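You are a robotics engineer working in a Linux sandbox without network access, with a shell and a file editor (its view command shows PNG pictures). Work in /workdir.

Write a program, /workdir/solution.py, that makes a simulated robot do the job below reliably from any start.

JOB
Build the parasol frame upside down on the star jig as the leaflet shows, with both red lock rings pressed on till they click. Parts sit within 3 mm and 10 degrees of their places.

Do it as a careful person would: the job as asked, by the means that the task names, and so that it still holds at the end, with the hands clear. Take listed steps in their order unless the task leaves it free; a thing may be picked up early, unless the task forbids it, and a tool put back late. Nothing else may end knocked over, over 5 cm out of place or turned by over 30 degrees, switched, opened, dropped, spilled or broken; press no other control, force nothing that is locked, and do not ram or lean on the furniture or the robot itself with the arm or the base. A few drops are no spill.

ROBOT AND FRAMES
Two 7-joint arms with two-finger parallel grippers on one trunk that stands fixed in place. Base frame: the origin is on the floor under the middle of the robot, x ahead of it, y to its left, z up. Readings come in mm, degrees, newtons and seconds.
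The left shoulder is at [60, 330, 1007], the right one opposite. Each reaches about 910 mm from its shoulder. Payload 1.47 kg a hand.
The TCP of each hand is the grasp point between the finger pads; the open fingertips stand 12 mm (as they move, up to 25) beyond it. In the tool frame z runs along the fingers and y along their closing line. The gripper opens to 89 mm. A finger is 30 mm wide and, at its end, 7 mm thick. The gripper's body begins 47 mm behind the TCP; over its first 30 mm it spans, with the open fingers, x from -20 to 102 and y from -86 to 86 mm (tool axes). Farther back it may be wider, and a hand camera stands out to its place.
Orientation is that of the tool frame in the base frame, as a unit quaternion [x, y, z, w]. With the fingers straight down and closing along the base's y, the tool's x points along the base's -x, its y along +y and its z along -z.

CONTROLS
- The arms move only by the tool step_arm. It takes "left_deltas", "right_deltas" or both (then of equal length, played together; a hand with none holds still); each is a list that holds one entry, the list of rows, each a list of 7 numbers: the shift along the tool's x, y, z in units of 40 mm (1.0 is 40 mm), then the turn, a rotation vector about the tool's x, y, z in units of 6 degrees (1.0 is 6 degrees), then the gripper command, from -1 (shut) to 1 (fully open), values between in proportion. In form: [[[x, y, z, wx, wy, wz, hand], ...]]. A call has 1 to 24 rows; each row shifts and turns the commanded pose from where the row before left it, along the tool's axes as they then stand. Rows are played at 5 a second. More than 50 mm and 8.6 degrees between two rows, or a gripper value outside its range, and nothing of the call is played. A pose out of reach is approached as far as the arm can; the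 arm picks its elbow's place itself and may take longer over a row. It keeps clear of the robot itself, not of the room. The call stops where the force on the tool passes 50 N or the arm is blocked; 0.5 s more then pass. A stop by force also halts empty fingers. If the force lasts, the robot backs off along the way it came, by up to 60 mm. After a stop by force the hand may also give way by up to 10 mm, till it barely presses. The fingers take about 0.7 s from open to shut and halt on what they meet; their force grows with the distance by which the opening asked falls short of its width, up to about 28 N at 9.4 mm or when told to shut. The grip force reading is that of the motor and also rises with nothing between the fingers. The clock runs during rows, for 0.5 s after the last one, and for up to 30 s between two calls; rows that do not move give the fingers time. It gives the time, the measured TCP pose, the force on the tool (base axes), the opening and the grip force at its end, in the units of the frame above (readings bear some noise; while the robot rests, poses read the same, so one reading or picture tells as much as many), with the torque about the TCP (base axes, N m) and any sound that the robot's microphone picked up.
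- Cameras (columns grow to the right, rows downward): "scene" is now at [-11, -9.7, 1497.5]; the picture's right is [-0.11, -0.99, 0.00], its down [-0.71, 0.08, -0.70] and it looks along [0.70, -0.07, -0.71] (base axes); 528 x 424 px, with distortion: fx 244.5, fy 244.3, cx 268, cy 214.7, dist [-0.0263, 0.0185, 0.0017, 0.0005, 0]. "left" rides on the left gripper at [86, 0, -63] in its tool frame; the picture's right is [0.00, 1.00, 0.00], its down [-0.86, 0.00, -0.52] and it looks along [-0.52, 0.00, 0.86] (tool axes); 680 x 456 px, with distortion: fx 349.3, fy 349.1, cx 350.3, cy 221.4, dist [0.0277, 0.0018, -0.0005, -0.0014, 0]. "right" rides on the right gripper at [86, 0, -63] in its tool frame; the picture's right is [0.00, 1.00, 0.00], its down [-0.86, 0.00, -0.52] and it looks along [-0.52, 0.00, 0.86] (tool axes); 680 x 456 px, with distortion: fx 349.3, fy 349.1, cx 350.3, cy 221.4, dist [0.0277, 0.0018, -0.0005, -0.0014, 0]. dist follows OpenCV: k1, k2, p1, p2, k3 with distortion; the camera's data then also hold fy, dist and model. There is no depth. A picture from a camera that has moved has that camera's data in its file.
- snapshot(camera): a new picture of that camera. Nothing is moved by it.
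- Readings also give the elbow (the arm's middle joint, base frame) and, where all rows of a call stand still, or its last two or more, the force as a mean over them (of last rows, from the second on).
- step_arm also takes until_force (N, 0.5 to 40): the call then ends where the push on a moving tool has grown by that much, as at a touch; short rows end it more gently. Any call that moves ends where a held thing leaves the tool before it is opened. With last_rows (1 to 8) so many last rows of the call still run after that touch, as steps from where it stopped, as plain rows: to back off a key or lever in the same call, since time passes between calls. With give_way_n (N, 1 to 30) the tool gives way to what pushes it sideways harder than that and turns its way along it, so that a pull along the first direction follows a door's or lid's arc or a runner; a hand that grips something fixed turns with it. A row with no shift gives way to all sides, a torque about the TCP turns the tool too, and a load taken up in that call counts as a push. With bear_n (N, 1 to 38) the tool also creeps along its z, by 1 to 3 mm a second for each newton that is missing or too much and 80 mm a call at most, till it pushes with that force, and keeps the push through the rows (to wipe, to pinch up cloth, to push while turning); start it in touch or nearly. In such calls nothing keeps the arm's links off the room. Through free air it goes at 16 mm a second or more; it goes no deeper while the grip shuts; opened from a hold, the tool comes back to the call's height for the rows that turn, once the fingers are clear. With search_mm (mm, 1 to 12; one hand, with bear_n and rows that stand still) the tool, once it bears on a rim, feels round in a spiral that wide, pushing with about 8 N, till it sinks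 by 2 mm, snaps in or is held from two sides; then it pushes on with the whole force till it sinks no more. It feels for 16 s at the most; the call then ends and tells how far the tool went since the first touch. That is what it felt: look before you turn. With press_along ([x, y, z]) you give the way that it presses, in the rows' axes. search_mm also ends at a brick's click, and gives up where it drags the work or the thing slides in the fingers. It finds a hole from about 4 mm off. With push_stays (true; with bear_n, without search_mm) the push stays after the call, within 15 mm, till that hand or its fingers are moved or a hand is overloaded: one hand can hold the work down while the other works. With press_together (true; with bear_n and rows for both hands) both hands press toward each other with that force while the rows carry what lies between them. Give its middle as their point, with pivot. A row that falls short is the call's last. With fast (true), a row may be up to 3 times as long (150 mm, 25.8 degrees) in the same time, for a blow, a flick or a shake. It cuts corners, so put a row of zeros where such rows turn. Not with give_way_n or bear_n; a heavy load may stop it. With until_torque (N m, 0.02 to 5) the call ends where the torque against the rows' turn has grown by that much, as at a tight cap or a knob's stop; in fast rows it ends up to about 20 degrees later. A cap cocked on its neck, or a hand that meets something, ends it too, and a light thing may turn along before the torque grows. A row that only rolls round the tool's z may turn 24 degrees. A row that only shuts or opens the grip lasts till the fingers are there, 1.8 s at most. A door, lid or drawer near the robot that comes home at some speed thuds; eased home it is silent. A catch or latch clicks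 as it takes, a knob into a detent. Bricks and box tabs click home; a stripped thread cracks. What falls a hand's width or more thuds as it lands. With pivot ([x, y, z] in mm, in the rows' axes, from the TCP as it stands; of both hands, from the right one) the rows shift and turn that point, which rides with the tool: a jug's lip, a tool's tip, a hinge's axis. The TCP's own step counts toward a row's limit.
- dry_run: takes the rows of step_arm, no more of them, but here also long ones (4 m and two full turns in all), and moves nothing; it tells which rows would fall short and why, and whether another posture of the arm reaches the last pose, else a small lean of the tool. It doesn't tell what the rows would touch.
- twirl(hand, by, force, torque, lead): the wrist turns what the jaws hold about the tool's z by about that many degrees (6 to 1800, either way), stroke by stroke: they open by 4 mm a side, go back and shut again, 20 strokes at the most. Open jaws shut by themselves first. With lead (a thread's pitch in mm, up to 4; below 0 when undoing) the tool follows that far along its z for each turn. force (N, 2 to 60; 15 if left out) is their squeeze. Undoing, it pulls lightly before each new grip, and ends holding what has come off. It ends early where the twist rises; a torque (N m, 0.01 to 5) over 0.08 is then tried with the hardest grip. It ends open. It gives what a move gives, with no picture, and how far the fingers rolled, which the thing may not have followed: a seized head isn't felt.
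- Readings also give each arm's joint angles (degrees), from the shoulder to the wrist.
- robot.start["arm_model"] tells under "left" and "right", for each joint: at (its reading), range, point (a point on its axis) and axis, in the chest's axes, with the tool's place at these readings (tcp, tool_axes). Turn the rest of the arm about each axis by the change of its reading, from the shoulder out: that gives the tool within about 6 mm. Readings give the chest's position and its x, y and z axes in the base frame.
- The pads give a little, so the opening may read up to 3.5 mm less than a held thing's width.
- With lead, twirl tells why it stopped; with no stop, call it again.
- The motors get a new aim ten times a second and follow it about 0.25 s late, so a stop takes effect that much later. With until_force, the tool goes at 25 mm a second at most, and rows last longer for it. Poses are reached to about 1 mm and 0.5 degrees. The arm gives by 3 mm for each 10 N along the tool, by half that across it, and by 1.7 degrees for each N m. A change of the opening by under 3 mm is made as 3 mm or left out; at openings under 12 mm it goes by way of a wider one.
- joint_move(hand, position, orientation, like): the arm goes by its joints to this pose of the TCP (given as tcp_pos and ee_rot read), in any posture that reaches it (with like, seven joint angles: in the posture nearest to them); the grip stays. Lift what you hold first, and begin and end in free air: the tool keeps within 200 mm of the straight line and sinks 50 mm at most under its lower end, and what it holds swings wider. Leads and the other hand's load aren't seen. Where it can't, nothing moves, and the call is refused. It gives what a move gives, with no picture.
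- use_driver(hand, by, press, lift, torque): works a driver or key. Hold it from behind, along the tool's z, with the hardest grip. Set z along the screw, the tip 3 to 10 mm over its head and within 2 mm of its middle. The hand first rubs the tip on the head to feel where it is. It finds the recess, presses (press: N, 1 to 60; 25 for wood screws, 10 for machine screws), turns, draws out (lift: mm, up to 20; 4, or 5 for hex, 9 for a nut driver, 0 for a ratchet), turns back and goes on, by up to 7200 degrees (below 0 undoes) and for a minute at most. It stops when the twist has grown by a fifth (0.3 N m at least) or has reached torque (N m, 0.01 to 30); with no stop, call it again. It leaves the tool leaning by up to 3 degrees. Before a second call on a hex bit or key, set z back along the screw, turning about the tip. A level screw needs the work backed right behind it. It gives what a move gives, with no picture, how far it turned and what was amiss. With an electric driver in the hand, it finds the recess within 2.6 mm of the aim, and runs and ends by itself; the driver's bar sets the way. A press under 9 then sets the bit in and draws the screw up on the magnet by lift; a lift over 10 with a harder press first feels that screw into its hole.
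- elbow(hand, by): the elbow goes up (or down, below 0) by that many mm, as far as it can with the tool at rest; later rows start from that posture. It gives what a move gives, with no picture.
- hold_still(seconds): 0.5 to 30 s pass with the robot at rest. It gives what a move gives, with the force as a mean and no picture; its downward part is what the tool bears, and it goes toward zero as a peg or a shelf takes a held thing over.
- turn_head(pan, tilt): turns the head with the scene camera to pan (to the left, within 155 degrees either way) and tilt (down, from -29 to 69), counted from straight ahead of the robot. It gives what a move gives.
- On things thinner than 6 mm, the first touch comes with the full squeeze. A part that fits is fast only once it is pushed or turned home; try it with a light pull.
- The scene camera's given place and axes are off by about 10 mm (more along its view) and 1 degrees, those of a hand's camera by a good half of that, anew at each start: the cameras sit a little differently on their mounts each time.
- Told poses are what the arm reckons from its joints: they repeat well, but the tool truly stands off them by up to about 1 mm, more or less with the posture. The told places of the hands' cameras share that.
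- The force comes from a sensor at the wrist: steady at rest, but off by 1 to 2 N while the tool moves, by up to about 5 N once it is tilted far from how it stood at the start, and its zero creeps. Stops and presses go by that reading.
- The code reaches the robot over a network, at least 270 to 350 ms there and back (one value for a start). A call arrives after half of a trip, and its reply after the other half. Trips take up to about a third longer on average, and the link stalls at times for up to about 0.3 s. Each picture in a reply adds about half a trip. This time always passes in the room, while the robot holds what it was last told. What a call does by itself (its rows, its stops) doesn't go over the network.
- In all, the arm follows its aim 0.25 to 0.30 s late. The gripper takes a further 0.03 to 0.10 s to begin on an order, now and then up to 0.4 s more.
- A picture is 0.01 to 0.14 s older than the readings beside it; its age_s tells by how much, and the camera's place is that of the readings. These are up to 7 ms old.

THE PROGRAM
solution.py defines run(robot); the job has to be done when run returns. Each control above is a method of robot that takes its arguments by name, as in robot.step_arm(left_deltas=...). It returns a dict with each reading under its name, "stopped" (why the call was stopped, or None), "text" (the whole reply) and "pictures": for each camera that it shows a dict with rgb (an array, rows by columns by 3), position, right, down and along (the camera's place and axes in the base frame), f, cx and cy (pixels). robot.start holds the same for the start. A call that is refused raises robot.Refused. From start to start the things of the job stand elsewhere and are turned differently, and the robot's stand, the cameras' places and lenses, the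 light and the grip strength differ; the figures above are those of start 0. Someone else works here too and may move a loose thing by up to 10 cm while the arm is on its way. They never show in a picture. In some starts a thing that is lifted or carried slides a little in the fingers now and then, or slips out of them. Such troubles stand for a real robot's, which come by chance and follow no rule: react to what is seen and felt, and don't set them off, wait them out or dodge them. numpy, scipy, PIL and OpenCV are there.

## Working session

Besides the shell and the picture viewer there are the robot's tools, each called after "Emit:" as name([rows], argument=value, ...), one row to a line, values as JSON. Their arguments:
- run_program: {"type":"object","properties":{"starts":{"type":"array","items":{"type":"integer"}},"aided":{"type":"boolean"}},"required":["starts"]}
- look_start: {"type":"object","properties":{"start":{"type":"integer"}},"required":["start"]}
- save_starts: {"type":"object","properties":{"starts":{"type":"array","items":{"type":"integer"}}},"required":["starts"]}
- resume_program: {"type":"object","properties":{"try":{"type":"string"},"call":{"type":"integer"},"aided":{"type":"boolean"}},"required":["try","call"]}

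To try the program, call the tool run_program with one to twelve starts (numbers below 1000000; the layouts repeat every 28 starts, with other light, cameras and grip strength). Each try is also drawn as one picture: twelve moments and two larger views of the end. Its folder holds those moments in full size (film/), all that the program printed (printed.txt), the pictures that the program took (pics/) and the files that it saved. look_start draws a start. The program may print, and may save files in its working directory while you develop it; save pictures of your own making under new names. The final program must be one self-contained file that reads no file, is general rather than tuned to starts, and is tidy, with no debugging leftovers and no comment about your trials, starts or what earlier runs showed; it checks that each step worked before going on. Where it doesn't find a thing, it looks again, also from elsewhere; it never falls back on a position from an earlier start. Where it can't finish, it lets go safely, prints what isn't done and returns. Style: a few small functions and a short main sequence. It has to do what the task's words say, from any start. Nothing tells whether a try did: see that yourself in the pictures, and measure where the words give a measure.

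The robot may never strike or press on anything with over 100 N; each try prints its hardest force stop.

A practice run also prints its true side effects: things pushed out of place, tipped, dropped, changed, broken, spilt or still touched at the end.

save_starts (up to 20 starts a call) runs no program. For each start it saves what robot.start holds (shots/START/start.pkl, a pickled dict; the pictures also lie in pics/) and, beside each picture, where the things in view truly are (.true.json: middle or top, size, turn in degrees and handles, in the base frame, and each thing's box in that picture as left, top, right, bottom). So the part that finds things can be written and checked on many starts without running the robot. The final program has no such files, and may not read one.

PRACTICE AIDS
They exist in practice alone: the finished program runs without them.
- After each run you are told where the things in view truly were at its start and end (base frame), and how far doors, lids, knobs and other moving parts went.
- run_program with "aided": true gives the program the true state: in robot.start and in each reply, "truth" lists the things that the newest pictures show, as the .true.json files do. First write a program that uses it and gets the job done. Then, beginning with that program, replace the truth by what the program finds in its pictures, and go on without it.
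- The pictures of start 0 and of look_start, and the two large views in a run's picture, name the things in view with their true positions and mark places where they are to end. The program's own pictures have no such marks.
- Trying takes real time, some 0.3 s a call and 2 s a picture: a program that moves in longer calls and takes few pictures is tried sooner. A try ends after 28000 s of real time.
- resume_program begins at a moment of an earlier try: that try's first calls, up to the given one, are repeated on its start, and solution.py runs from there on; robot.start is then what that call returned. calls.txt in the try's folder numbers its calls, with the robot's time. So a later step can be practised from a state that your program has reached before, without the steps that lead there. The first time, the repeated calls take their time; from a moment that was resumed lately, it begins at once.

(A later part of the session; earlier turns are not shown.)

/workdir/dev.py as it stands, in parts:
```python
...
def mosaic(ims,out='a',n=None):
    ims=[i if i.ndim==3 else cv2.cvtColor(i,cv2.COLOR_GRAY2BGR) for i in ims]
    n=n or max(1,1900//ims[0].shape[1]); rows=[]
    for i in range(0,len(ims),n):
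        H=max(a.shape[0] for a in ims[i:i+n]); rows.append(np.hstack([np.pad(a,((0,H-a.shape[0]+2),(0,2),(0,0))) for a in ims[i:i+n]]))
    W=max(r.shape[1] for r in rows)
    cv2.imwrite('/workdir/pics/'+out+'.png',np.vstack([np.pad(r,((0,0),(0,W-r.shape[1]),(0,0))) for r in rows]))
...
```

Emit:
run_program(starts=[65661,2053,2051,2027,2085,2004,2092,2037,2010,2009,2090,2011])

```text
start 65661: the program ran to its end; ended at 1200 s after 562 calls; force stops 0; side effects: none; picture: runs/062_start65661/film.png
truly, at the start (base frame, mm): star jig middle [565.0, -65.0, 797.0], turned -90.0 degrees; wide notch middle [436.0, 311.0, 759.0], turned 59.0 degrees; wide runner middle [426.0, -470.0, 758.0], turned 50.0 degrees; curved rib middle [563.0, 312.0, 785.0], turned 7.0 degrees; silver stretcher middle [562.0, -269.0, 761.0], turned 2.0 degrees; curved rib middle [566.0, 286.0, 785.0], turned 7.0 degrees; silver stretcher middle [563.0, -295.0, 761.0], turned 2.0 degrees; curved rib middle [569.0, 260.0, 785.0], turned 7.0 degrees; silver stretcher middle [564.0, -321.0, 761.0], turned 2.0 degrees; curved rib middle [572.0, 234.0, 785.0], turned 7.0 degrees; silver stretcher middle [564.0, -347.0, 761.0], turned 2.0 degrees; curved rib middle [576.0, 208.0, 785.0], turned 7.0 degrees; silver stretcher middle [565.0, -373.0, 761.0], turned 2.0 degrees; curved rib middle [579.0, 183.0, 785.0], turned 7.0 degrees; silver stretcher middle [566.0, -399.0, 761.0], turned 2.0 degrees; red lock ring middle [443.0, 248.0, 753.0], turned 73.0 degrees
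truly, at the end (base frame, mm): star jig middle [565.0, -65.0, 797.0], turned -90.0 degrees; wide notch middle [566.0, -65.0, 770.0], turned -29.0 degrees; wide runner middle [565.0, -65.0, 826.0], turned 33.0 degrees; curved rib middle [639.0, -107.0, 792.0], turned -30.0 degrees; silver stretcher middle [607.0, -40.0, 800.0], turned 29.0 degrees; curved rib middle [566.0, -150.0, 792.0], turned -90.0 degrees; silver stretcher middle [565.0, -16.0, 800.0], turned 89.0 degrees; curved rib middle [492.0, -107.0, 792.0], turned -150.0 degrees; silver stretcher middle [523.0, -41.0, 800.0], turned 150.0 degrees; curved rib middle [492.0, -22.0, 792.0], turned 150.0 degrees; silver stretcher middle [523.0, -90.0, 800.0], turned -150.0 degrees; curved rib middle [565.0, 20.0, 792.0], turned 90.0 degrees; silver stretcher middle [566.0, -113.0, 800.0], turned -90.0 degrees; curved rib middle [639.0, -22.0, 793.0], turned 30.0 degrees; silver stretcher middle [607.0, -89.0, 800.0], turned -31.0 degrees; red lock ring middle [566.0, -65.0, 775.0], turned -4.0 degrees

start 2053: the program ran to its end; ended at 1170 s after 564 calls; force stops 0; side effects: none; picture: runs/062_start2053/film.png
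truly, at the start (base frame, mm): star jig middle [665.0, -65.0, 797.0], turned -90.0 degrees; wide notch middle [550.0, 265.0, 759.0], turned -90.0 degrees; wide runner middle [514.0, -334.0, 758.0], turned -171.0 degrees; curved rib middle [675.0, 290.0, 785.0], turned 0.0 degrees; silver stretcher middle [718.0, -305.0, 761.0], turned -10.0 degrees; curved rib middle [675.0, 264.0, 785.0], turned 0.0 degrees; silver stretcher middle [714.0, -331.0, 761.0], turned -10.0 degrees; curved rib middle [675.0, 238.0, 785.0], turned 0.0 degrees; silver stretcher middle [709.0, -357.0, 761.0], turned -10.0 degrees; curved rib middle [675.0, 212.0, 785.0], turned 0.0 degrees; silver stretcher middle [705.0, -382.0, 761.0], turned -10.0 degrees; curved rib middle [675.0, 186.0, 785.0], turned 0.0 degrees; curved rib middle [675.0, 160.0, 785.0], turned 0.0 degrees; silver stretcher middle [696.0, -434.0, 761.0], turned -10.0 degrees; red lock ring middle [501.0, 163.0, 744.0], turned 12.0 degrees; red lock ring middle [602.0, -311.0, 753.0], turned -100.0 degrees
truly, at the end (base frame, mm): star jig middle [665.0, -65.0, 797.0], turned -90.0 degrees; wide notch middle [665.0, -65.0, 770.0], turned -150.0 degrees; wide runner middle [665.0, -65.0, 826.0], turned -90.0 degrees; curved rib middle [740.0, -107.0, 793.0], turned -30.0 degrees; silver stretcher middle [707.0, -41.0, 800.0], turned 30.0 degrees; curved rib middle [665.0, -150.0, 792.0], turned -90.0 degrees; silver stretcher middle [665.0, -17.0, 800.0], turned 90.0 degrees; curved rib middle [592.0, -107.0, 792.0], turned -150.0 degrees; silver stretcher middle [623.0, -41.0, 800.0], turned 150.0 degrees; curved rib middle [591.0, -22.0, 792.0], turned 150.0 degrees; silver stretcher middle [623.0, -89.0,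 800.0], turned -150.0 degrees; curved rib middle [665.0, 21.0, 792.0], turned 90.0 degrees; silver stretcher middle [665.0, -114.0, 800.0], turned -90.0 degrees; curved rib middle [739.0, -22.0, 793.0], turned 30.0 degrees; red lock ring middle [665.0, -65.0, 775.0], turned -24.0 degrees; red lock ring middle [665.0, -65.0, 823.0], turned -80.0 degrees

start 2051: the program ran to its end; ended at 1133 s after 553 calls; force stops 0; side effects: none; picture: runs/062_start2051/film.png
truly, at the start (base frame, mm): star jig middle [615.0, -65.0, 797.0], turned -90.0 degrees; wide notch middle [451.0, 327.0, 750.0], turned -169.0 degrees; wide runner middle [534.0, -463.0, 758.0], turned 72.0 degrees; curved rib middle [622.0, 269.0, 785.0], turned -3.0 degrees; silver stretcher middle [633.0, -272.0, 761.0], turned 2.0 degrees; curved rib middle [621.0, 243.0, 785.0], turned -3.0 degrees; silver stretcher middle [634.0, -298.0, 761.0], turned 2.0 degrees; curved rib middle [619.0, 217.0, 785.0], turned -3.0 degrees; silver stretcher middle [635.0, -324.0, 761.0], turned 2.0 degrees; curved rib middle [618.0, 191.0, 785.0], turned -3.0 degrees; silver stretcher middle [636.0, -350.0, 761.0], turned 2.0 degrees; curved rib middle [616.0, 165.0, 785.0], turned -3.0 degrees; silver stretcher middle [637.0, -376.0, 761.0], turned 2.0 degrees; curved rib middle [615.0, 139.0, 785.0], turned -3.0 degrees; silver stretcher middle [638.0, -402.0, 761.0], turned 2.0 degrees; red lock ring middle [626.0, 252.0, 753.0], turned -141.0 degrees
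truly, at the end (base frame, mm): star jig middle [615.0, -65.0, 797.0], turned -90.0 degrees; wide notch middle [615.0, -65.0, 770.0], turned 90.0 degrees; wide runner middle [615.0, -65.0, 826.0], turned 150.0 degrees; curved rib middle [690.0, -108.0, 793.0], turned -30.0 degrees; silver stretcher middle [657.0, -41.0, 800.0], turned 30.0 degrees; curved rib middle [615.0, -151.0, 793.0], turned -90.0 degrees; silver stretcher middle [615.0, -16.0, 800.0], turned 90.0 degrees; curved rib middle [541.0, -107.0, 792.0], turned -150.0 degrees; silver stretcher middle [573.0, -41.0, 800.0], turned 150.0 degrees; curved rib middle [541.0, -23.0, 792.0], turned 150.0 degrees; silver stretcher middle [573.0, -89.0, 800.0], turned -150.0 degrees; curved rib middle [615.0, 20.0, 792.0], turned 90.0 degrees; silver stretcher middle [615.0, -114.0, 800.0], turned -90.0 degrees; curved rib middle [689.0, -22.0, 792.0], turned 30.0 degrees; silver stretcher middle [658.0, -89.0, 800.0], turned -30.0 degrees; red lock ring middle [615.0, -65.0, 775.0], turned -143.0 degrees

start 2027: the program ran to its end; ended at 1160 s after 558 calls; force stops 0; side effects: none; picture: runs/062_start2027/film.png
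truly, at the start (base frame, mm): star jig middle [577.0, -9.0, 797.0], turned -172.0 degrees; wide notch middle [463.0, 374.0, 752.0], turned 58.0 degrees; wide runner middle [435.0, -373.0, 758.0], turned -43.0 degrees; curved rib middle [625.0, 340.0, 785.0], turned 0.0 degrees; silver stretcher middle [631.0, -224.0, 761.0], turned -2.0 degrees; curved rib middle [625.0, 314.0, 785.0], turned 0.0 degrees; silver stretcher middle [630.0, -250.0, 761.0], turned -2.0 degrees; curved rib middle [625.0, 288.0, 785.0], turned 0.0 degrees; silver stretcher middle [629.0, -276.0, 761.0], turned -2.0 degrees; curved rib middle [625.0, 262.0, 785.0], turned 0.0 degrees; silver stretcher middle [628.0, -302.0, 761.0], turned -2.0 degrees; curved rib middle [625.0, 236.0, 785.0], turned 0.0 degrees; silver stretcher middle [628.0, -328.0, 761.0], turned -2.0 degrees; curved rib middle [625.0, 210.0, 785.0], turned 0.0 degrees; silver stretcher middle [627.0, -354.0, 761.0], turned -2.0 degrees; red lock ring middle [632.0, 225.0, 753.0], turned -18.0 degrees
truly, at the end (base frame, mm): star jig middle [577.0, -9.0, 797.0], turned -172.0 degrees; wide notch middle [577.0, -9.0, 770.0], turned 68.0 degrees; wide runner middle [577.0, -9.0, 826.0], turned -51.0 degrees; curved rib middle [630.0, -76.0, 793.0], turned -52.0 degrees; silver stretcher middle [625.0, -2.0, 800.0], turned 7.0 degrees; curved rib middle [545.0, -88.0, 793.0], turned -112.0 degrees; silver stretcher middle [595.0, 36.0, 800.0], turned 67.0 degrees; curved rib middle [493.0, -21.0, 792.0], turned -172.0 degrees; silver stretcher middle [547.0, 29.0, 800.0], turned 128.0 degrees; curved rib middle [525.0, 58.0, 792.0], turned 128.0 degrees; silver stretcher middle [529.0, -16.0, 800.0], turned -172.0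 degrees; curved rib middle [610.0, 70.0, 792.0], turned 68.0 degrees; silver stretcher middle [559.0, -54.0, 800.0], turned -112.0 degrees; curved rib middle [662.0, 3.0, 792.0], turned 8.0 degrees; silver stretcher middle [608.0, -48.0, 800.0], turned -52.0 degrees; red lock ring middle [577.0, -9.0, 775.0], turned -51.0 degrees

start 2085: the program ran to its end; ended at 1184 s after 555 calls; force stops 0; side effects: none; picture: runs/062_start2085/film.png
truly, at the start (base frame, mm): star jig middle [415.0, -15.0, 797.0], turned -90.0 degrees; wide notch middle [298.0, 235.0, 759.0], turned -101.0 degrees; wide runner middle [482.0, -406.0, 767.0], turned -148.0 degrees; curved rib middle [423.0, 322.0, 785.0], turned 2.0 degrees; silver stretcher middle [400.0, -286.0, 761.0], turned -9.0 degrees; curved rib middle [424.0, 296.0, 785.0], turned 2.0 degrees; silver stretcher middle [396.0, -311.0, 761.0], turned -9.0 degrees; curved rib middle [425.0, 270.0, 785.0], turned 2.0 degrees; silver stretcher middle [392.0, -337.0, 761.0], turned -9.0 degrees; curved rib middle [426.0, 244.0, 785.0], turned 2.0 degrees; silver stretcher middle [388.0, -363.0, 761.0], turned -9.0 degrees; curved rib middle [426.0, 218.0, 785.0], turned 2.0 degrees; silver stretcher middle [384.0, -388.0, 761.0], turned -9.0 degrees; curved rib middle [427.0, 192.0, 785.0], turned 2.0 degrees; silver stretcher middle [380.0, -414.0, 761.0], turned -9.0 degrees; red lock ring middle [414.0, 222.0, 753.0], turned -165.0 degrees
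truly, at the end (base frame, mm): star jig middle [415.0, -15.0, 797.0], turned -90.0 degrees; wide notch middle [415.0, -15.0, 770.0], turned -89.0 degrees; wide runner middle [415.0, -15.0, 826.0], turned -90.0 degrees; curved rib middle [489.0, -58.0, 793.0], turned -30.0 degrees; silver stretcher middle [457.0, 10.0, 800.0], turned 30.0 degrees; curved rib middle [415.0, -101.0, 793.0], turned -90.0 degrees; curved rib middle [341.0, -58.0, 792.0], turned -150.0 degrees; curved rib middle [341.0, 27.0, 792.0], turned 150.0 degrees; curved rib middle [415.0, 70.0, 792.0], turned 90.0 degrees; curved rib middle [489.0, 28.0, 792.0], turned 30.0 degrees; red lock ring middle [415.0, -15.0, 775.0], turned -171.0 degrees; red lock ring middle [415.0, -15.0, 823.0], turned -7.0 degrees; stretcher holder middle [372.0, -348.0, 752.0], turned -99.0 degrees; curved rib holder middle [395.0, 256.0, 775.0], turned -88.0 degrees; white tray middle [745.0, -465.0, 755.0], turned -90.0 degrees; red cloth middle [743.0, 395.0, 761.0], its own corners [[692.0, 501.0, 755.0], [747.0, 432.0, 741.0], [676.0, 247.0, 741.0], [780.0, 447.0, 741.0]], 27% lying open
stretcher: the fingers met something on their way down

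start 2004: the program ran to its end; ended at 1446 s after 724 calls; force stops 0; side effects: none; picture: runs/062_start2004/film.png
truly, at the start (base frame, mm): star jig middle [615.0, -115.0, 797.0], turned -90.0 degrees; wide notch middle [484.0, 228.0, 759.0], turned -49.0 degrees; wide runner middle [458.0, -493.0, 762.0], turned -152.0 degrees; curved rib middle [618.0, 230.0, 785.0], turned 5.0 degrees; silver stretcher middle [606.0, -351.0, 761.0], turned 3.0 degrees; curved rib middle [620.0, 204.0, 785.0], turned 5.0 degrees; silver stretcher middle [608.0, -377.0, 761.0], turned 3.0 degrees; curved rib middle [622.0, 179.0, 785.0], turned 5.0 degrees; silver stretcher middle [609.0, -403.0, 761.0], turned 3.0 degrees; curved rib middle [624.0, 153.0, 785.0], turned 5.0 degrees; silver stretcher middle [611.0, -429.0, 761.0], turned 3.0 degrees; curved rib middle [626.0, 127.0, 785.0], turned 5.0 degrees; silver stretcher middle [612.0, -455.0, 761.0], turned 3.0 degrees; curved rib middle [629.0, 101.0, 785.0], turned 5.0 degrees; silver stretcher middle [614.0, -481.0, 761.0], turned 3.0 degrees; red lock ring middle [461.0, 113.0, 749.0], turned -66.0 degrees
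truly, at the end (base frame, mm): star jig middle [615.0, -114.0, 797.0], turned -90.0 degrees; wide notch middle [616.0, -114.0, 770.0], turned -150.0 degrees; wide runner middle [615.0, -114.0, 826.0], turned 30.0 degrees; curved rib middle [689.0, -157.0, 792.0], turned -30.0 degrees; silver stretcher middle [658.0, -91.0, 800.0], turned 30.0 degrees; curved rib middle [615.0, -200.0, 792.0], turned -90.0 degrees; silver stretcher middle [615.0, -66.0, 800.0], turned 90.0 degrees; curved rib middle [542.0, -157.0, 792.0], turned -150.0 degrees; silver stretcher middle [573.0, -90.0, 800.0], turned 150.0 degrees; curved rib middle [542.0, -72.0, 792.0], turned 150.0 degrees; silver stretcher middle [573.0, -139.0, 800.0], turned -150.0 degrees; curved rib middle [615.0, -29.0, 792.0], turned 90.0 degrees; silver stretcher middle [616.0, -163.0, 800.0], turned -90.0 degrees; curved rib middle [690.0, -72.0, 792.0], turned 30.0 degrees; silver stretcher middle [657.0, -139.0, 800.0], turned -30.0 degrees; red lock ring middle [616.0, -114.0, 775.0], turned -117.0 degrees
ring: the fingers are empty
ring: the fingers are empty
lock ring: it did not click
lock ring: it did not click
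lock ring: it did not click
Stopped (lock ring: no attempt worked). Not done: locking the runner

start 2092: the program ran to its end; ended at 1171 s after 566 calls; force stops 0; side effects: none; picture: runs/062_start2092/film.png
truly, at the start (base frame, mm): star jig middle [615.0, -65.0, 797.0], turned -90.0 degrees; wide notch middle [450.0, 261.0, 750.0], turned -73.0 degrees; wide runner middle [452.0, -343.0, 762.0], turned -87.0 degrees; curved rib middle [625.0, 290.0, 785.0], turned 0.0 degrees; silver stretcher middle [622.0, -295.0, 761.0], turned -12.0 degrees; curved rib middle [625.0, 264.0, 785.0], turned 0.0 degrees; silver stretcher middle [616.0, -320.0, 761.0], turned -12.0 degrees; curved rib middle [625.0, 238.0, 785.0], turned 0.0 degrees; silver stretcher middle [611.0, -346.0, 761.0], turned -12.0 degrees; curved rib middle [625.0, 212.0, 785.0], turned 0.0 degrees; silver stretcher middle [605.0, -371.0, 761.0], turned -12.0 degrees; curved rib middle [625.0, 186.0, 785.0], turned 0.0 degrees; silver stretcher middle [600.0, -396.0, 761.0], turned -12.0 degrees; curved rib middle [625.0, 160.0, 785.0], turned 0.0 degrees; silver stretcher middle [594.0, -422.0, 761.0], turned -12.0 degrees; red lock ring middle [616.0, 182.0, 753.0], turned -128.0 degrees
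truly, at the end (base frame, mm): star jig middle [615.0, -65.0, 797.0], turned -90.0 degrees; wide notch middle [616.0, -65.0, 770.0], turned -30.0 degrees; wide runner middle [615.0, -65.0, 826.0], turned 152.0 degrees; curved rib middle [689.0, -108.0, 793.0], turned -30.0 degrees; silver stretcher middle [657.0, -41.0, 800.0], turned 30.0 degrees; curved rib middle [616.0, -150.0, 793.0], turned -90.0 degrees; silver stretcher middle [615.0, -16.0, 800.0], turned 89.0 degrees; curved rib middle [541.0, -107.0, 792.0], turned -150.0 degrees; silver stretcher middle [573.0, -41.0, 800.0], turned 150.0 degrees; curved rib middle [542.0, -22.0, 792.0], turned 150.0 degrees; silver stretcher middle [573.0, -90.0, 800.0], turned -150.0 degrees; curved rib middle [616.0, 20.0, 792.0], turned 90.0 degrees; silver stretcher middle [616.0, -114.0, 800.0], turned -90.0 degrees; curved rib middle [689.0, -22.0, 793.0], turned 30.0 degrees; silver stretcher middle [658.0, -89.0, 800.0], turned -30.0 degrees; red lock ring middle [616.0, -65.0, 775.0], turned -149.0 degrees

start 2037: the program ran to its end; ended at 1133 s after 546 calls; force stops 0; side effects: none; picture: runs/062_start2037/film.png
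truly, at the start (base frame, mm): star jig middle [565.0, -15.0, 797.0], turned -90.0 degrees; wide notch middle [423.0, 258.0, 759.0], turned 152.0 degrees; wide runner middle [639.0, -420.0, 758.0], turned 52.0 degrees; curved rib middle [575.0, 316.0, 785.0], turned -4.0 degrees; silver stretcher middle [538.0, -237.0, 761.0], turned -1.0 degrees; curved rib middle [574.0, 290.0, 785.0], turned -4.0 degrees; silver stretcher middle [537.0, -263.0, 761.0], turned -1.0 degrees; curved rib middle [572.0, 264.0, 785.0], turned -4.0 degrees; silver stretcher middle [537.0, -289.0, 761.0], turned -1.0 degrees; curved rib middle [570.0, 238.0, 785.0], turned -4.0 degrees; silver stretcher middle [536.0, -315.0, 761.0], turned -1.0 degrees; curved rib middle [569.0, 212.0, 785.0], turned -4.0 degrees; silver stretcher middle [535.0, -341.0, 761.0], turned -1.0 degrees; curved rib middle [567.0, 187.0, 785.0], turned -4.0 degrees; silver stretcher middle [535.0, -367.0, 761.0], turned -1.0 degrees; red lock ring middle [578.0, 378.0, 744.0], turned 63.0 degrees
truly, at the end (base frame, mm): star jig middle [565.0, -15.0, 797.0], turned -90.0 degrees; wide notch middle [565.0, -15.0, 770.0], turned -150.0 degrees; wide runner middle [565.0, -15.0, 826.0], turned 92.0 degrees; curved rib middle [640.0, -57.0, 793.0], turned -30.0 degrees; silver stretcher middle [607.0, 9.0, 800.0], turned 30.0 degrees; curved rib middle [565.0, -100.0, 793.0], turned -90.0 degrees; silver stretcher middle [564.0, 34.0, 800.0], turned 90.0 degrees; curved rib middle [492.0, -58.0, 792.0], turned -150.0 degrees; silver stretcher middle [523.0, 9.0, 800.0], turned 150.0 degrees; curved rib middle [491.0, 28.0, 792.0], turned 150.0 degrees; curved rib middle [565.0, 70.0, 792.0], turned 90.0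 degrees; curved rib middle [639.0, 28.0, 792.0], turned 30.0 degrees; red lock ring middle [565.0, -15.0, 775.0], turned 32.0 degrees; red lock ring middle [565.0, -15.0, 823.0], turned 92.0 degrees; stretcher holder middle [518.0, -302.0, 752.0], turned -91.0 degrees; curved rib holder middle [541.0, 253.0, 775.0], turned -94.0 degrees

start 2010: the program ran to its end; ended at 1269 s after 625 calls; force stops 0; side effects: none; picture: runs/062_start2010/film.png
truly, at the start (base frame, mm): star jig middle [615.0, -15.0, 797.0], turned -90.0 degrees; wide notch middle [451.0, 230.0, 750.0], turned 123.0 degrees; wide runner middle [442.0, -353.0, 758.0], turned -115.0 degrees; curved rib middle [625.0, 340.0, 785.0], turned 0.0 degrees; silver stretcher middle [626.0, -235.0, 761.0], turned 5.0 degrees; curved rib middle [625.0, 314.0, 785.0], turned 0.0 degrees; silver stretcher middle [628.0, -261.0, 761.0], turned 5.0 degrees; curved rib middle [625.0, 288.0, 785.0], turned 0.0 degrees; silver stretcher middle [630.0, -287.0, 761.0], turned 5.0 degrees; curved rib middle [625.0, 262.0, 785.0], turned 0.0 degrees; silver stretcher middle [632.0, -313.0, 761.0], turned 5.0 degrees; curved rib middle [625.0, 236.0, 785.0], turned 0.0 degrees; silver stretcher middle [635.0, -339.0, 761.0], turned 5.0 degrees; curved rib middle [625.0, 210.0, 785.0], turned 0.0 degrees; silver stretcher middle [637.0, -365.0, 761.0], turned 5.0 degrees; red lock ring middle [620.0, 232.0, 753.0], turned -92.0 degrees
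truly, at the end (base frame, mm): star jig middle [615.0, -15.0, 797.0], turned -90.0 degrees; wide notch middle [615.0, -15.0, 770.0], turned 31.0 degrees; wide runner middle [614.0, -15.0, 826.0], turned -148.0 degrees; curved rib middle [689.0, -57.0, 793.0], turned -30.0 degrees; silver stretcher middle [656.0, 10.0, 800.0], turned 30.0 degrees; curved rib middle [615.0, -101.0, 792.0], turned -90.0 degrees; silver stretcher middle [614.0, 33.0, 800.0], turned 89.0 degrees; curved rib middle [541.0, -58.0, 792.0], turned -150.0 degrees; silver stretcher middle [572.0, 9.0, 800.0], turned 149.0 degrees; curved rib middle [541.0, 28.0, 792.0], turned 150.0 degrees; silver stretcher middle [573.0, -40.0, 800.0], turned -150.0 degrees; curved rib middle [615.0, 70.0, 792.0], turned 90.0 degrees; silver stretcher middle [615.0, -64.0, 800.0], turned -90.0 degrees; curved rib middle [688.0, 28.0, 792.0], turned 30.0 degrees; silver stretcher middle [657.0, -39.0, 800.0], turned -30.0 degrees; red lock ring middle [615.0, -15.0, 775.0], turned -109.0 degrees

start 2009: the program ran to its end; ended at 1142 s after 540 calls; force stops 0; side effects: none; picture: runs/062_start2009/film.png
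truly, at the start (base frame, mm): star jig middle [565.0, -15.0, 797.0], turned -90.0 degrees; wide notch middle [423.0, 258.0, 759.0], turned 152.0 degrees; wide runner middle [639.0, -420.0, 758.0], turned 52.0 degrees; curved rib middle [575.0, 316.0, 785.0], turned -4.0 degrees; silver stretcher middle [538.0, -237.0, 761.0], turned -1.0 degrees; curved rib middle [574.0, 290.0, 785.0], turned -4.0 degrees; silver stretcher middle [537.0, -263.0, 761.0], turned -1.0 degrees; curved rib middle [572.0, 264.0, 785.0], turned -4.0 degrees; silver stretcher middle [537.0, -289.0, 761.0], turned -1.0 degrees; curved rib middle [570.0, 238.0, 785.0], turned -4.0 degrees; silver stretcher middle [536.0, -315.0, 761.0], turned -1.0 degrees; curved rib middle [569.0, 212.0, 785.0], turned -4.0 degrees; silver stretcher middle [535.0, -341.0, 761.0], turned -1.0 degrees; curved rib middle [567.0, 186.0, 785.0], turned -4.0 degrees; silver stretcher middle [535.0, -367.0, 761.0], turned -1.0 degrees; red lock ring middle [578.0, 377.0, 744.0], turned 63.0 degrees
truly, at the end (base frame, mm): star jig middle [565.0, -15.0, 797.0], turned -90.0 degrees; wide notch middle [565.0, -15.0, 770.0], turned -150.0 degrees; wide runner middle [565.0, -15.0, 826.0], turned 90.0 degrees; curved rib middle [640.0, -58.0, 793.0], turned -30.0 degrees; silver stretcher middle [607.0, 9.0, 800.0], turned 30.0 degrees; curved rib middle [565.0, -101.0, 793.0], turned -90.0 degrees; silver stretcher middle [564.0, 33.0, 800.0], turned 90.0 degrees; curved rib middle [491.0, -58.0, 792.0], turned -150.0 degrees; silver stretcher middle [523.0, 9.0, 800.0], turned 150.0 degrees; curved rib middle [491.0, 27.0, 792.0], turned 150.0 degrees; silver stretcher middle [523.0, -40.0, 800.0], turned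 -150.0 degrees; curved rib middle [565.0, 70.0, 792.0], turned 90.0 degrees; curved rib middle [639.0, 28.0, 792.0], turned 30.0 degrees; red lock ring middle [565.0, -15.0, 775.0], turned 55.0 degrees; red lock ring middle [565.0, -15.0, 823.0], turned 93.0 degrees; stretcher holder middle [518.0, -302.0, 752.0], turned -91.0 degrees

start 2090: the program ran to its end; ended at 1161 s after 553 calls; force stops 0; side effects: none; picture: runs/062_start2090/film.png
truly, at the start (base frame, mm): star jig middle [665.0, -115.0, 797.0], turned -90.0 degrees; wide notch middle [540.0, 99.0, 759.0], turned 143.0 degrees; wide runner middle [560.0, -466.0, 767.0], turned -108.0 degrees; curved rib middle [671.0, 233.0, 785.0], turned 1.0 degrees; silver stretcher middle [694.0, -334.0, 761.0], turned -3.0 degrees; curved rib middle [672.0, 207.0, 785.0], turned 1.0 degrees; curved rib middle [672.0, 181.0, 785.0], turned 1.0 degrees; curved rib middle [673.0, 155.0, 785.0], turned 1.0 degrees; curved rib middle [673.0, 129.0, 785.0], turned 1.0 degrees; curved rib middle [674.0, 103.0, 785.0], turned 1.0 degrees; silver stretcher middle [687.0, -464.0, 761.0], turned -3.0 degrees; red lock ring middle [673.0, 144.0, 753.0], turned 47.0 degrees; red lock ring middle [544.0, -324.0, 750.0], turned 61.0 degrees
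truly, at the end (base frame, mm): star jig middle [665.0, -115.0, 797.0], turned -90.0 degrees; wide notch middle [665.0, -115.0, 770.0], turned 151.0 degrees; wide runner middle [665.0, -115.0, 826.0], turned -88.0 degrees; curved rib middle [740.0, -157.0, 793.0], turned -30.0 degrees; silver stretcher middle [707.0, -91.0, 800.0], turned 30.0 degrees; curved rib middle [665.0, -200.0, 793.0], turned -90.0 degrees; silver stretcher middle [665.0, -66.0, 800.0], turned 89.0 degrees; curved rib middle [591.0, -157.0, 792.0], turned -150.0 degrees; silver stretcher middle [623.0, -91.0, 800.0], turned 149.0 degrees; curved rib middle [591.0, -72.0, 792.0], turned 150.0 degrees; silver stretcher middle [623.0, -139.0, 800.0], turned -150.0 degrees; curved rib middle [666.0, -30.0, 792.0], turned 90.0 degrees; silver stretcher middle [665.0, -164.0, 800.0], turned -90.0 degrees; curved rib middle [739.0, -72.0, 792.0], turned 30.0 degrees; silver stretcher middle [708.0, -139.0, 800.0], turned -30.0 degrees; red lock ring middle [665.0, -115.0, 775.0], turned 35.0 degrees

start 2011: the program ran to its end; ended at 1166 s after 552 calls; force stops 0; side effects: none; picture: runs/062_start2011/film.png
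truly, at the start (base frame, mm): star jig middle [715.0, -15.0, 797.0], turned -90.0 degrees; wide notch middle [554.0, 275.0, 756.0], turned -125.0 degrees; wide runner middle [535.0, -377.0, 758.0], turned 10.0 degrees; curved rib middle [714.0, 326.0, 785.0], turned 4.0 degrees; silver stretcher middle [714.0, -240.0, 761.0], turned 0.0 degrees; curved rib middle [716.0, 300.0, 785.0], turned 4.0 degrees; silver stretcher middle [714.0, -266.0, 761.0], turned 0.0 degrees; curved rib middle [717.0, 274.0, 785.0], turned 4.0 degrees; silver stretcher middle [714.0, -292.0, 761.0], turned 0.0 degrees; curved rib middle [719.0, 248.0, 785.0], turned 4.0 degrees; silver stretcher middle [714.0, -318.0, 761.0], turned 0.0 degrees; curved rib middle [721.0, 222.0, 785.0], turned 4.0 degrees; silver stretcher middle [714.0, -344.0, 761.0], turned 0.0 degrees; curved rib middle [723.0, 196.0, 785.0], turned 4.0 degrees; silver stretcher middle [714.0, -370.0, 761.0], turned 0.0 degrees; red lock ring middle [713.0, 319.0, 753.0], turned 107.0 degrees
truly, at the end (base frame, mm): star jig middle [715.0, -15.0, 797.0], turned -90.0 degrees; wide notch middle [715.0, -14.0, 770.0], turned -30.0 degrees; wide runner middle [715.0, -15.0, 826.0], turned 89.0 degrees; curved rib middle [789.0, -57.0, 792.0], turned -30.0 degrees; silver stretcher middle [757.0, 9.0, 800.0], turned 30.0 degrees; curved rib middle [715.0, -100.0, 792.0], turned -90.0 degrees; silver stretcher middle [715.0, 34.0, 800.0], turned 90.0 degrees; curved rib middle [642.0, -57.0, 792.0], turned -150.0 degrees; silver stretcher middle [673.0, 10.0, 800.0], turned 150.0 degrees; curved rib middle [642.0, 28.0, 792.0], turned 150.0 degrees; silver stretcher middle [673.0, -39.0, 800.0], turned -150.0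 degrees; curved rib middle [715.0, 71.0, 792.0], turned 90.0 degrees; curved rib middle [789.0, 28.0, 793.0], turned 30.0 degrees; red lock ring middle [715.0, -14.0, 775.0], turned 138.0 degrees; red lock ring middle [715.0, -15.0, 823.0], turned -4.0 degrees; stretcher holder middle [695.0, -305.0, 752.0], turned -90.0 degrees
```

```bash
cd /workdir; ls runs/062_start2004 runs/062_start2004/film; ls runs/062_start2004/pics | tail -100 | grep png | tr '\n' ' '; tail -n 175 runs/062_start2004/calls.txt | cut -c1-150 | head -60; cat endview.py
```

```text
runs/062_start2004:
calls.txt
film
film.png
pics
printed.txt
solution.py

runs/062_start2004/film:
00_0s.png
01_44s.png
02_109s.png
03_155s.png
04_226s.png
05_352s.png
06_492s.png
07_756s.png
08_885s.png
09_1039s.png
10_1284s.png
11_1446s.png
541_right.png 544_right.png 548_right.png 552_right.png 555_right.png 567_right.png 570_right.png 572_right.png 575_right.png 579_right.png 583_right.png 586_right.png 597_right.png 600_right.png 602_right.png 605_right.png 609_right.png 612_right.png 615_right.png 626_right.png 628_right.png 630_right.png 634_right.png 638_right.png 641_right.png 644_right.png 655_right.png 657_right.png 659_right.png 662_right.png 665_right.png 669_right.png 672_right.png 677_right.png 682_right.png 684_right.png 686_right.png 689_right.png 692_right.png 695_right.png 698_right.png 704_right.png 711_right.png 720_right.png 723_right.png 741_right.png 744_right.png 761_right.png 764_right.png 782_right.png 548 1103.6 s step_arm
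549 1105.6 s step_arm
550 1105.9 s snapshot
551 1107.7 s step_arm
552 1110.0 s step_arm
553 1111.4 s step_arm
554 1111.7 s snapshot
555 1114.1 s step_arm
556 1119.3 s step_arm
557 1119.7 s snapshot
558 1121.7 s step_arm
559 1123.4 s step_arm
560 1123.7 s snapshot
561 1125.5 s step_arm
562 1127.2 s step_arm
563 1128.6 s step_arm
564 1130.0 s step_arm
565 1133.0 s step_arm
566 1135.0 s step_arm
567 1136.7 s step_arm
568 1138.1 s step_arm
569 1140.1 s step_arm
570 1145.7 s step_arm
571 1146.0 s snapshot
572 1148.5 s step_arm
573 1148.8 s snapshot
574 1152.2 s step_arm
575 1152.5 s snapshot
576 1156.2 s step_arm
577 1158.2 s step_arm
578 1158.5 s snapshot
579 1160.3 s step_arm
580 1162.6 s step_arm
581 1164.0 s step_arm
582 1164.3 s snapshot
583 1166.7 s step_arm
584 1170.5 s step_arm
585 1170.8 s snapshot
586 1172.8 s step_arm
587 1174.5 s step_arm
588 1174.8 s snapshot
589 1176.8 s step_arm
590 1178.4 s step_arm
591 1180.0 s step_arm
592 1181.5 s step_arm
593 1184.3 s step_arm
594 1186.5 s step_arm
595 1188.1 s step_arm
596 1189.5 s step_arm
597 1191.5 s step_arm
598 1195.4 s step_arm
599 1195.7 s snapshot
600 1198.2 s step_arm
601 1198.5 s snapshot
602 1201.7 s step_arm
603 1202.0 s snapshot
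604 1205.0 s step_arm
605 1206.8 s step_arm
606 1207.1 s snapshot
607 1211.3 s step_arm
import sys,glob,cv2,json,numpy as np
from dev import mosaic
ims=[];ims2=[]
for run in sorted(glob.glob(f'runs/{sys.argv[1]}_*')):
    fs=sorted(glob.glob(run+'/pics/*_right.png'),key=lambda f:int(f.split('/')[-1].split('_')[0]))
    im=cv2.imread(fs[-2]); c=im[60:400,170:530]; c=cv2.resize(c,None,fx=1.3,fy=1.3,interpolation=cv2.INTER_CUBIC); cv2.putText(c,run[9:],(4,18),0,.6,(0,255,255),2); ims.append(c)
    f=sorted(glob.glob(run+'/film/*'))[-1]; im=cv2.imread(f); 
    r=im.astype(int); m=(r[...,2]-r[...,1]>70)&(r[...,2]-r[...,0]>70); m[:,:225]=0; m[:,330:]=0; m[:150]=0; m=cv2.erode(m.astype(np.uint8),np.ones((2,2))); m[:np.nonzero(m)[0].max()-18]=0
    ys,xs=np.nonzero(m); cx,cy=int(np.median(xs)),int(np.median(ys))
    c=cv2.resize(im[max(cy-45,0):cy+55,cx-55:cx+55],None,fx=4,fy=4,interpolation=cv2.INTER_CUBIC); cv2.putText(c,run[9:],(4,18),0,.6,(0,255,255),2); ims2.append(c)
mosaic(ims,'a',4); mosaic(ims2,'b',4)
```

View /workdir/runs/062_start2004/film.png

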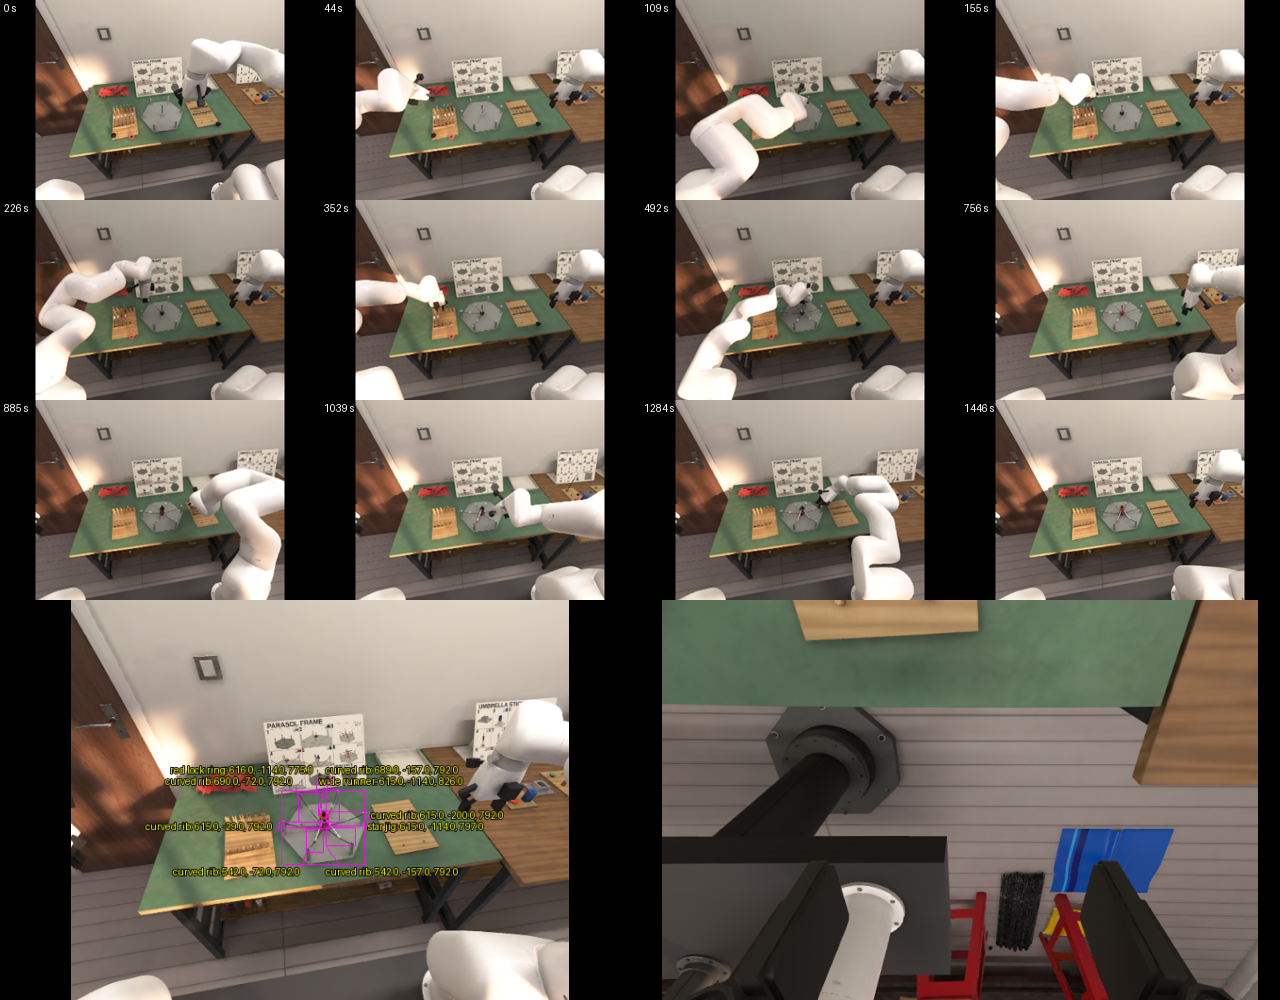

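```bash
cd /workdir; cat > t11.py <<'E'
from dev import *
run='runs/062_start2004'
fs=sorted(glob.glob(run+'/pics/*_right.png'),key=lambda f:int(f.split('/')[-1].split('_')[0]))[-24:]
ims=[]
for f in fs:
    im=cv2.imread(f); im=cv2.resize(im,None,fx=.46,fy=.46,interpolation=cv2.INTER_AREA); cv2.putText(im,f.split('/')[-1],(4,14),0,.5,(0,255,255),1); ims.append(im)
mosaic(ims,'a',6)
ims=[]
for f in fs[-8:-1]:
    im=cv2.imread(f)[90:330,230:470]; im=cv2.resize(im,None,fx=2,fy=2,interpolation=cv2.INTER_CUBIC); cv2.putText(im,f.split('/')[-1],(4,14),0,.5,(0,255,255),1); ims.append(im)
mosaic(ims,'b',4)
E
python3 t11.py; tail -n 95 runs/062_start2004/calls.txt | cut -c1-60 | awk '{printf "%s %s %s | ", $1,$2,substr($4,1,4)}'; echo; cat wrapper.py; grep -h -B8 "^snap" runs/056_start22101/log.txt | cut -c1-220
```

```text
628 1250.2 step | 629 1250.5 snap | 630 1253.7 step | 631 1255.6 step | 632 1255.9 snap | 633 1260.6 step | 634 1262.5 step | 635 1262.8 snap | 636 1266.0 step | 637 1267.9 step | 638 1268.2 snap | 639 1277.7 step | 640 1279.7 step | 641 1280.0 snap | 642 1281.8 step | 643 1284.1 step | 644 1285.5 step | 645 1287.7 step | 646 1288.0 snap | 647 1293.8 step | 648 1296.0 step | 649 1298.7 step | 650 1300.3 step | 651 1300.6 snap | 652 1302.6 step | 653 1308.1 step | 654 1309.9 step | 655 1311.8 step | 656 1314.4 step | 657 1317.5 step | 658 1321.3 join | 659 1323.2 step | 660 1323.5 snap | 661 1326.4 step | 662 1328.0 step | 663 1328.3 snap | 664 1330.1 step | 665 1334.0 step | 666 1335.8 step | 667 1337.6 step | 668 1339.5 step | 669 1341.3 step | 670 1343.1 step | 671 1345.0 step | 672 1346.8 step | 673 1348.6 step | 674 1350.5 step | 675 1352.3 step | 676 1355.9 step | 677 1357.4 step | 678 1359.2 step | 679 1361.8 step | 680 1362.1 snap | 681 1365.3 step |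 682 1366.9 step | 683 1367.2 snap | 684 1369.1 step | 685 1373.0 step | 686 1374.8 step | 687 1376.7 step | 688 1378.5 step | 689 1380.3 step | 690 1382.2 step | 691 1384.0 step | 692 1385.9 step | 693 1387.7 step | 694 1389.5 step | 695 1391.4 step | 696 1393.4 step | 697 1394.8 step | 698 1397.0 step | 699 1399.9 step | 700 1400.2 snap | 701 1403.3 step | 702 1404.9 step | 703 1405.2 snap | 704 1407.0 step | 705 1410.9 step | 706 1412.7 step | 707 1414.5 step | 708 1416.4 step | 709 1418.2 step | 710 1420.0 step | 711 1421.9 step | 712 1423.7 step | 713 1425.5 step | 714 1429.2 step | 715 1430.6 step | 716 1432.5 step | 717 1434.7 step | 718 1438.2 join | 719 1439.8 step | 720 1440.1 snap | 721 1441.7 step | 722 1445.4 step | 
import sys; sys.path.insert(0,'/workdir')
from dev import *
def run(robot):
    go(Dev(robot))
#284 step_arm left n=2  t=580.1 [659.1, -61.1, 890.0] F [-0.5, 0.3, 0.3] w 21.8 gf 0.0 j [14, 36, 17, 98, -70, 5, 62]  
#285 step_arm left n=24 {'until_force': 4} t=585.8 [659.1, -61.8, 819.2] F [-0.6, 0.1, 0.1] w 21.8 gf 0.0 j [23, 44, 4, 91, -92, -1, 88]  
#286 step_arm left n=5 {'until_force': 4} t=587.9 [659.1, -62.0, 809.0] F [-0.5, 0.1, 0.7] w 21.8 gf 0.2 j [24, 46, 3, 89, -97, -1, 92] stopped in row 5 (left hand): the force on the tool changed  
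#287 step_arm left n=5  t=589.8 [659.0, -61.8, 808.8] F [-1.4, 0.6, 4.2] w 21.8 gf 0.0 j [24, 46, 3, 89, -98, -1, 94]  
#288 step_arm left n=5  t=591.7 [659.1, -61.8, 808.6] F [-1.2, 0.3, 7.1] w 21.8 gf 0.0 j [24, 46, 4, 88, -101, -1, 96]  
#289 step_arm left n=5  t=593.6 [659.5, -61.6, 808.5] F [-1.4, 0.3, 10.6] w 21.8 gf 0.1 j [23, 46, 4, 88, -102, -1, 98]  
#290 step_arm left n=5  t=595.5 [659.5, -61.7, 808.4] F [-2.9, 1.4, 14.3] w 21.8 gf 0.0 j [23, 46, 4, 88, -104, -1, 99]  
#291 step_arm left n=5  t=597.4 [659.0, -62.0, 807.3] F [-3.2, 3.0, 17.7] w 21.8 gf 0.7 j [23, 46, 5, 88, -106, 0, 101]  ['heard: snap']
snap True [-3.2  3.  17.7]
--
#569 step_arm right n=4  t=1188.0 [658.2, -67.8, 890.0] F [1.3, 0.8, -0.1] w 21.8 gf 0.1 j [30, 26, -14, 115, -55, -9, 56]  
#570 step_arm right n=14 {'until_force': 4} t=1191.8 [657.9, -67.3, 856.6] F [1.4, 0.8, 0.8] w 21.8 gf 0.0 j [40, 32, -27, 115, -51, -16, 57] stopped in row 14 (right hand): the force on the tool change 
#571 step_arm right n=5  t=1193.8 [658.0, -67.2, 856.4] F [-0.1, -0.1, 4.7] w 21.8 gf 0.0 j [41, 32, -28, 115, -50, -16, 57]  
#572 step_arm right n=5  t=1195.7 [658.0, -67.1, 855.9] F [-2.2, -1.0, 8.7] w 21.8 gf 0.1 j [42, 32, -28, 116, -50, -17, 57]  
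#573 step_arm right n=5  t=1197.6 [658.0, -67.2, 855.8] F [-2.6, -0.5, 11.1] w 21.8 gf 0.0 j [42, 33, -29, 116, -49, -17, 57]  
#574 step_arm right n=5  t=1199.5 [657.8, -67.3, 855.6] F [-2.3, -0.7, 14.1] w 21.8 gf 0.1 j [43, 33, -30, 116, -49, -18, 57]  
#575 step_arm right n=5  t=1201.4 [657.8, -67.2, 855.3] F [-2.1, -1.3, 17.6] w 21.8 gf 0.0 j [44, 33, -31, 116, -48, -19, 56]  
#576 step_arm right n=5  t=1203.2 [657.3, -67.5, 854.4] F [-3.6, -1.4, 20.6] w 22.1 gf 0.6 j [44, 34, -32, 116, -47, -19, 56]  ['heard: snap']
snap True [-3.6 -1.4 20.6]
```

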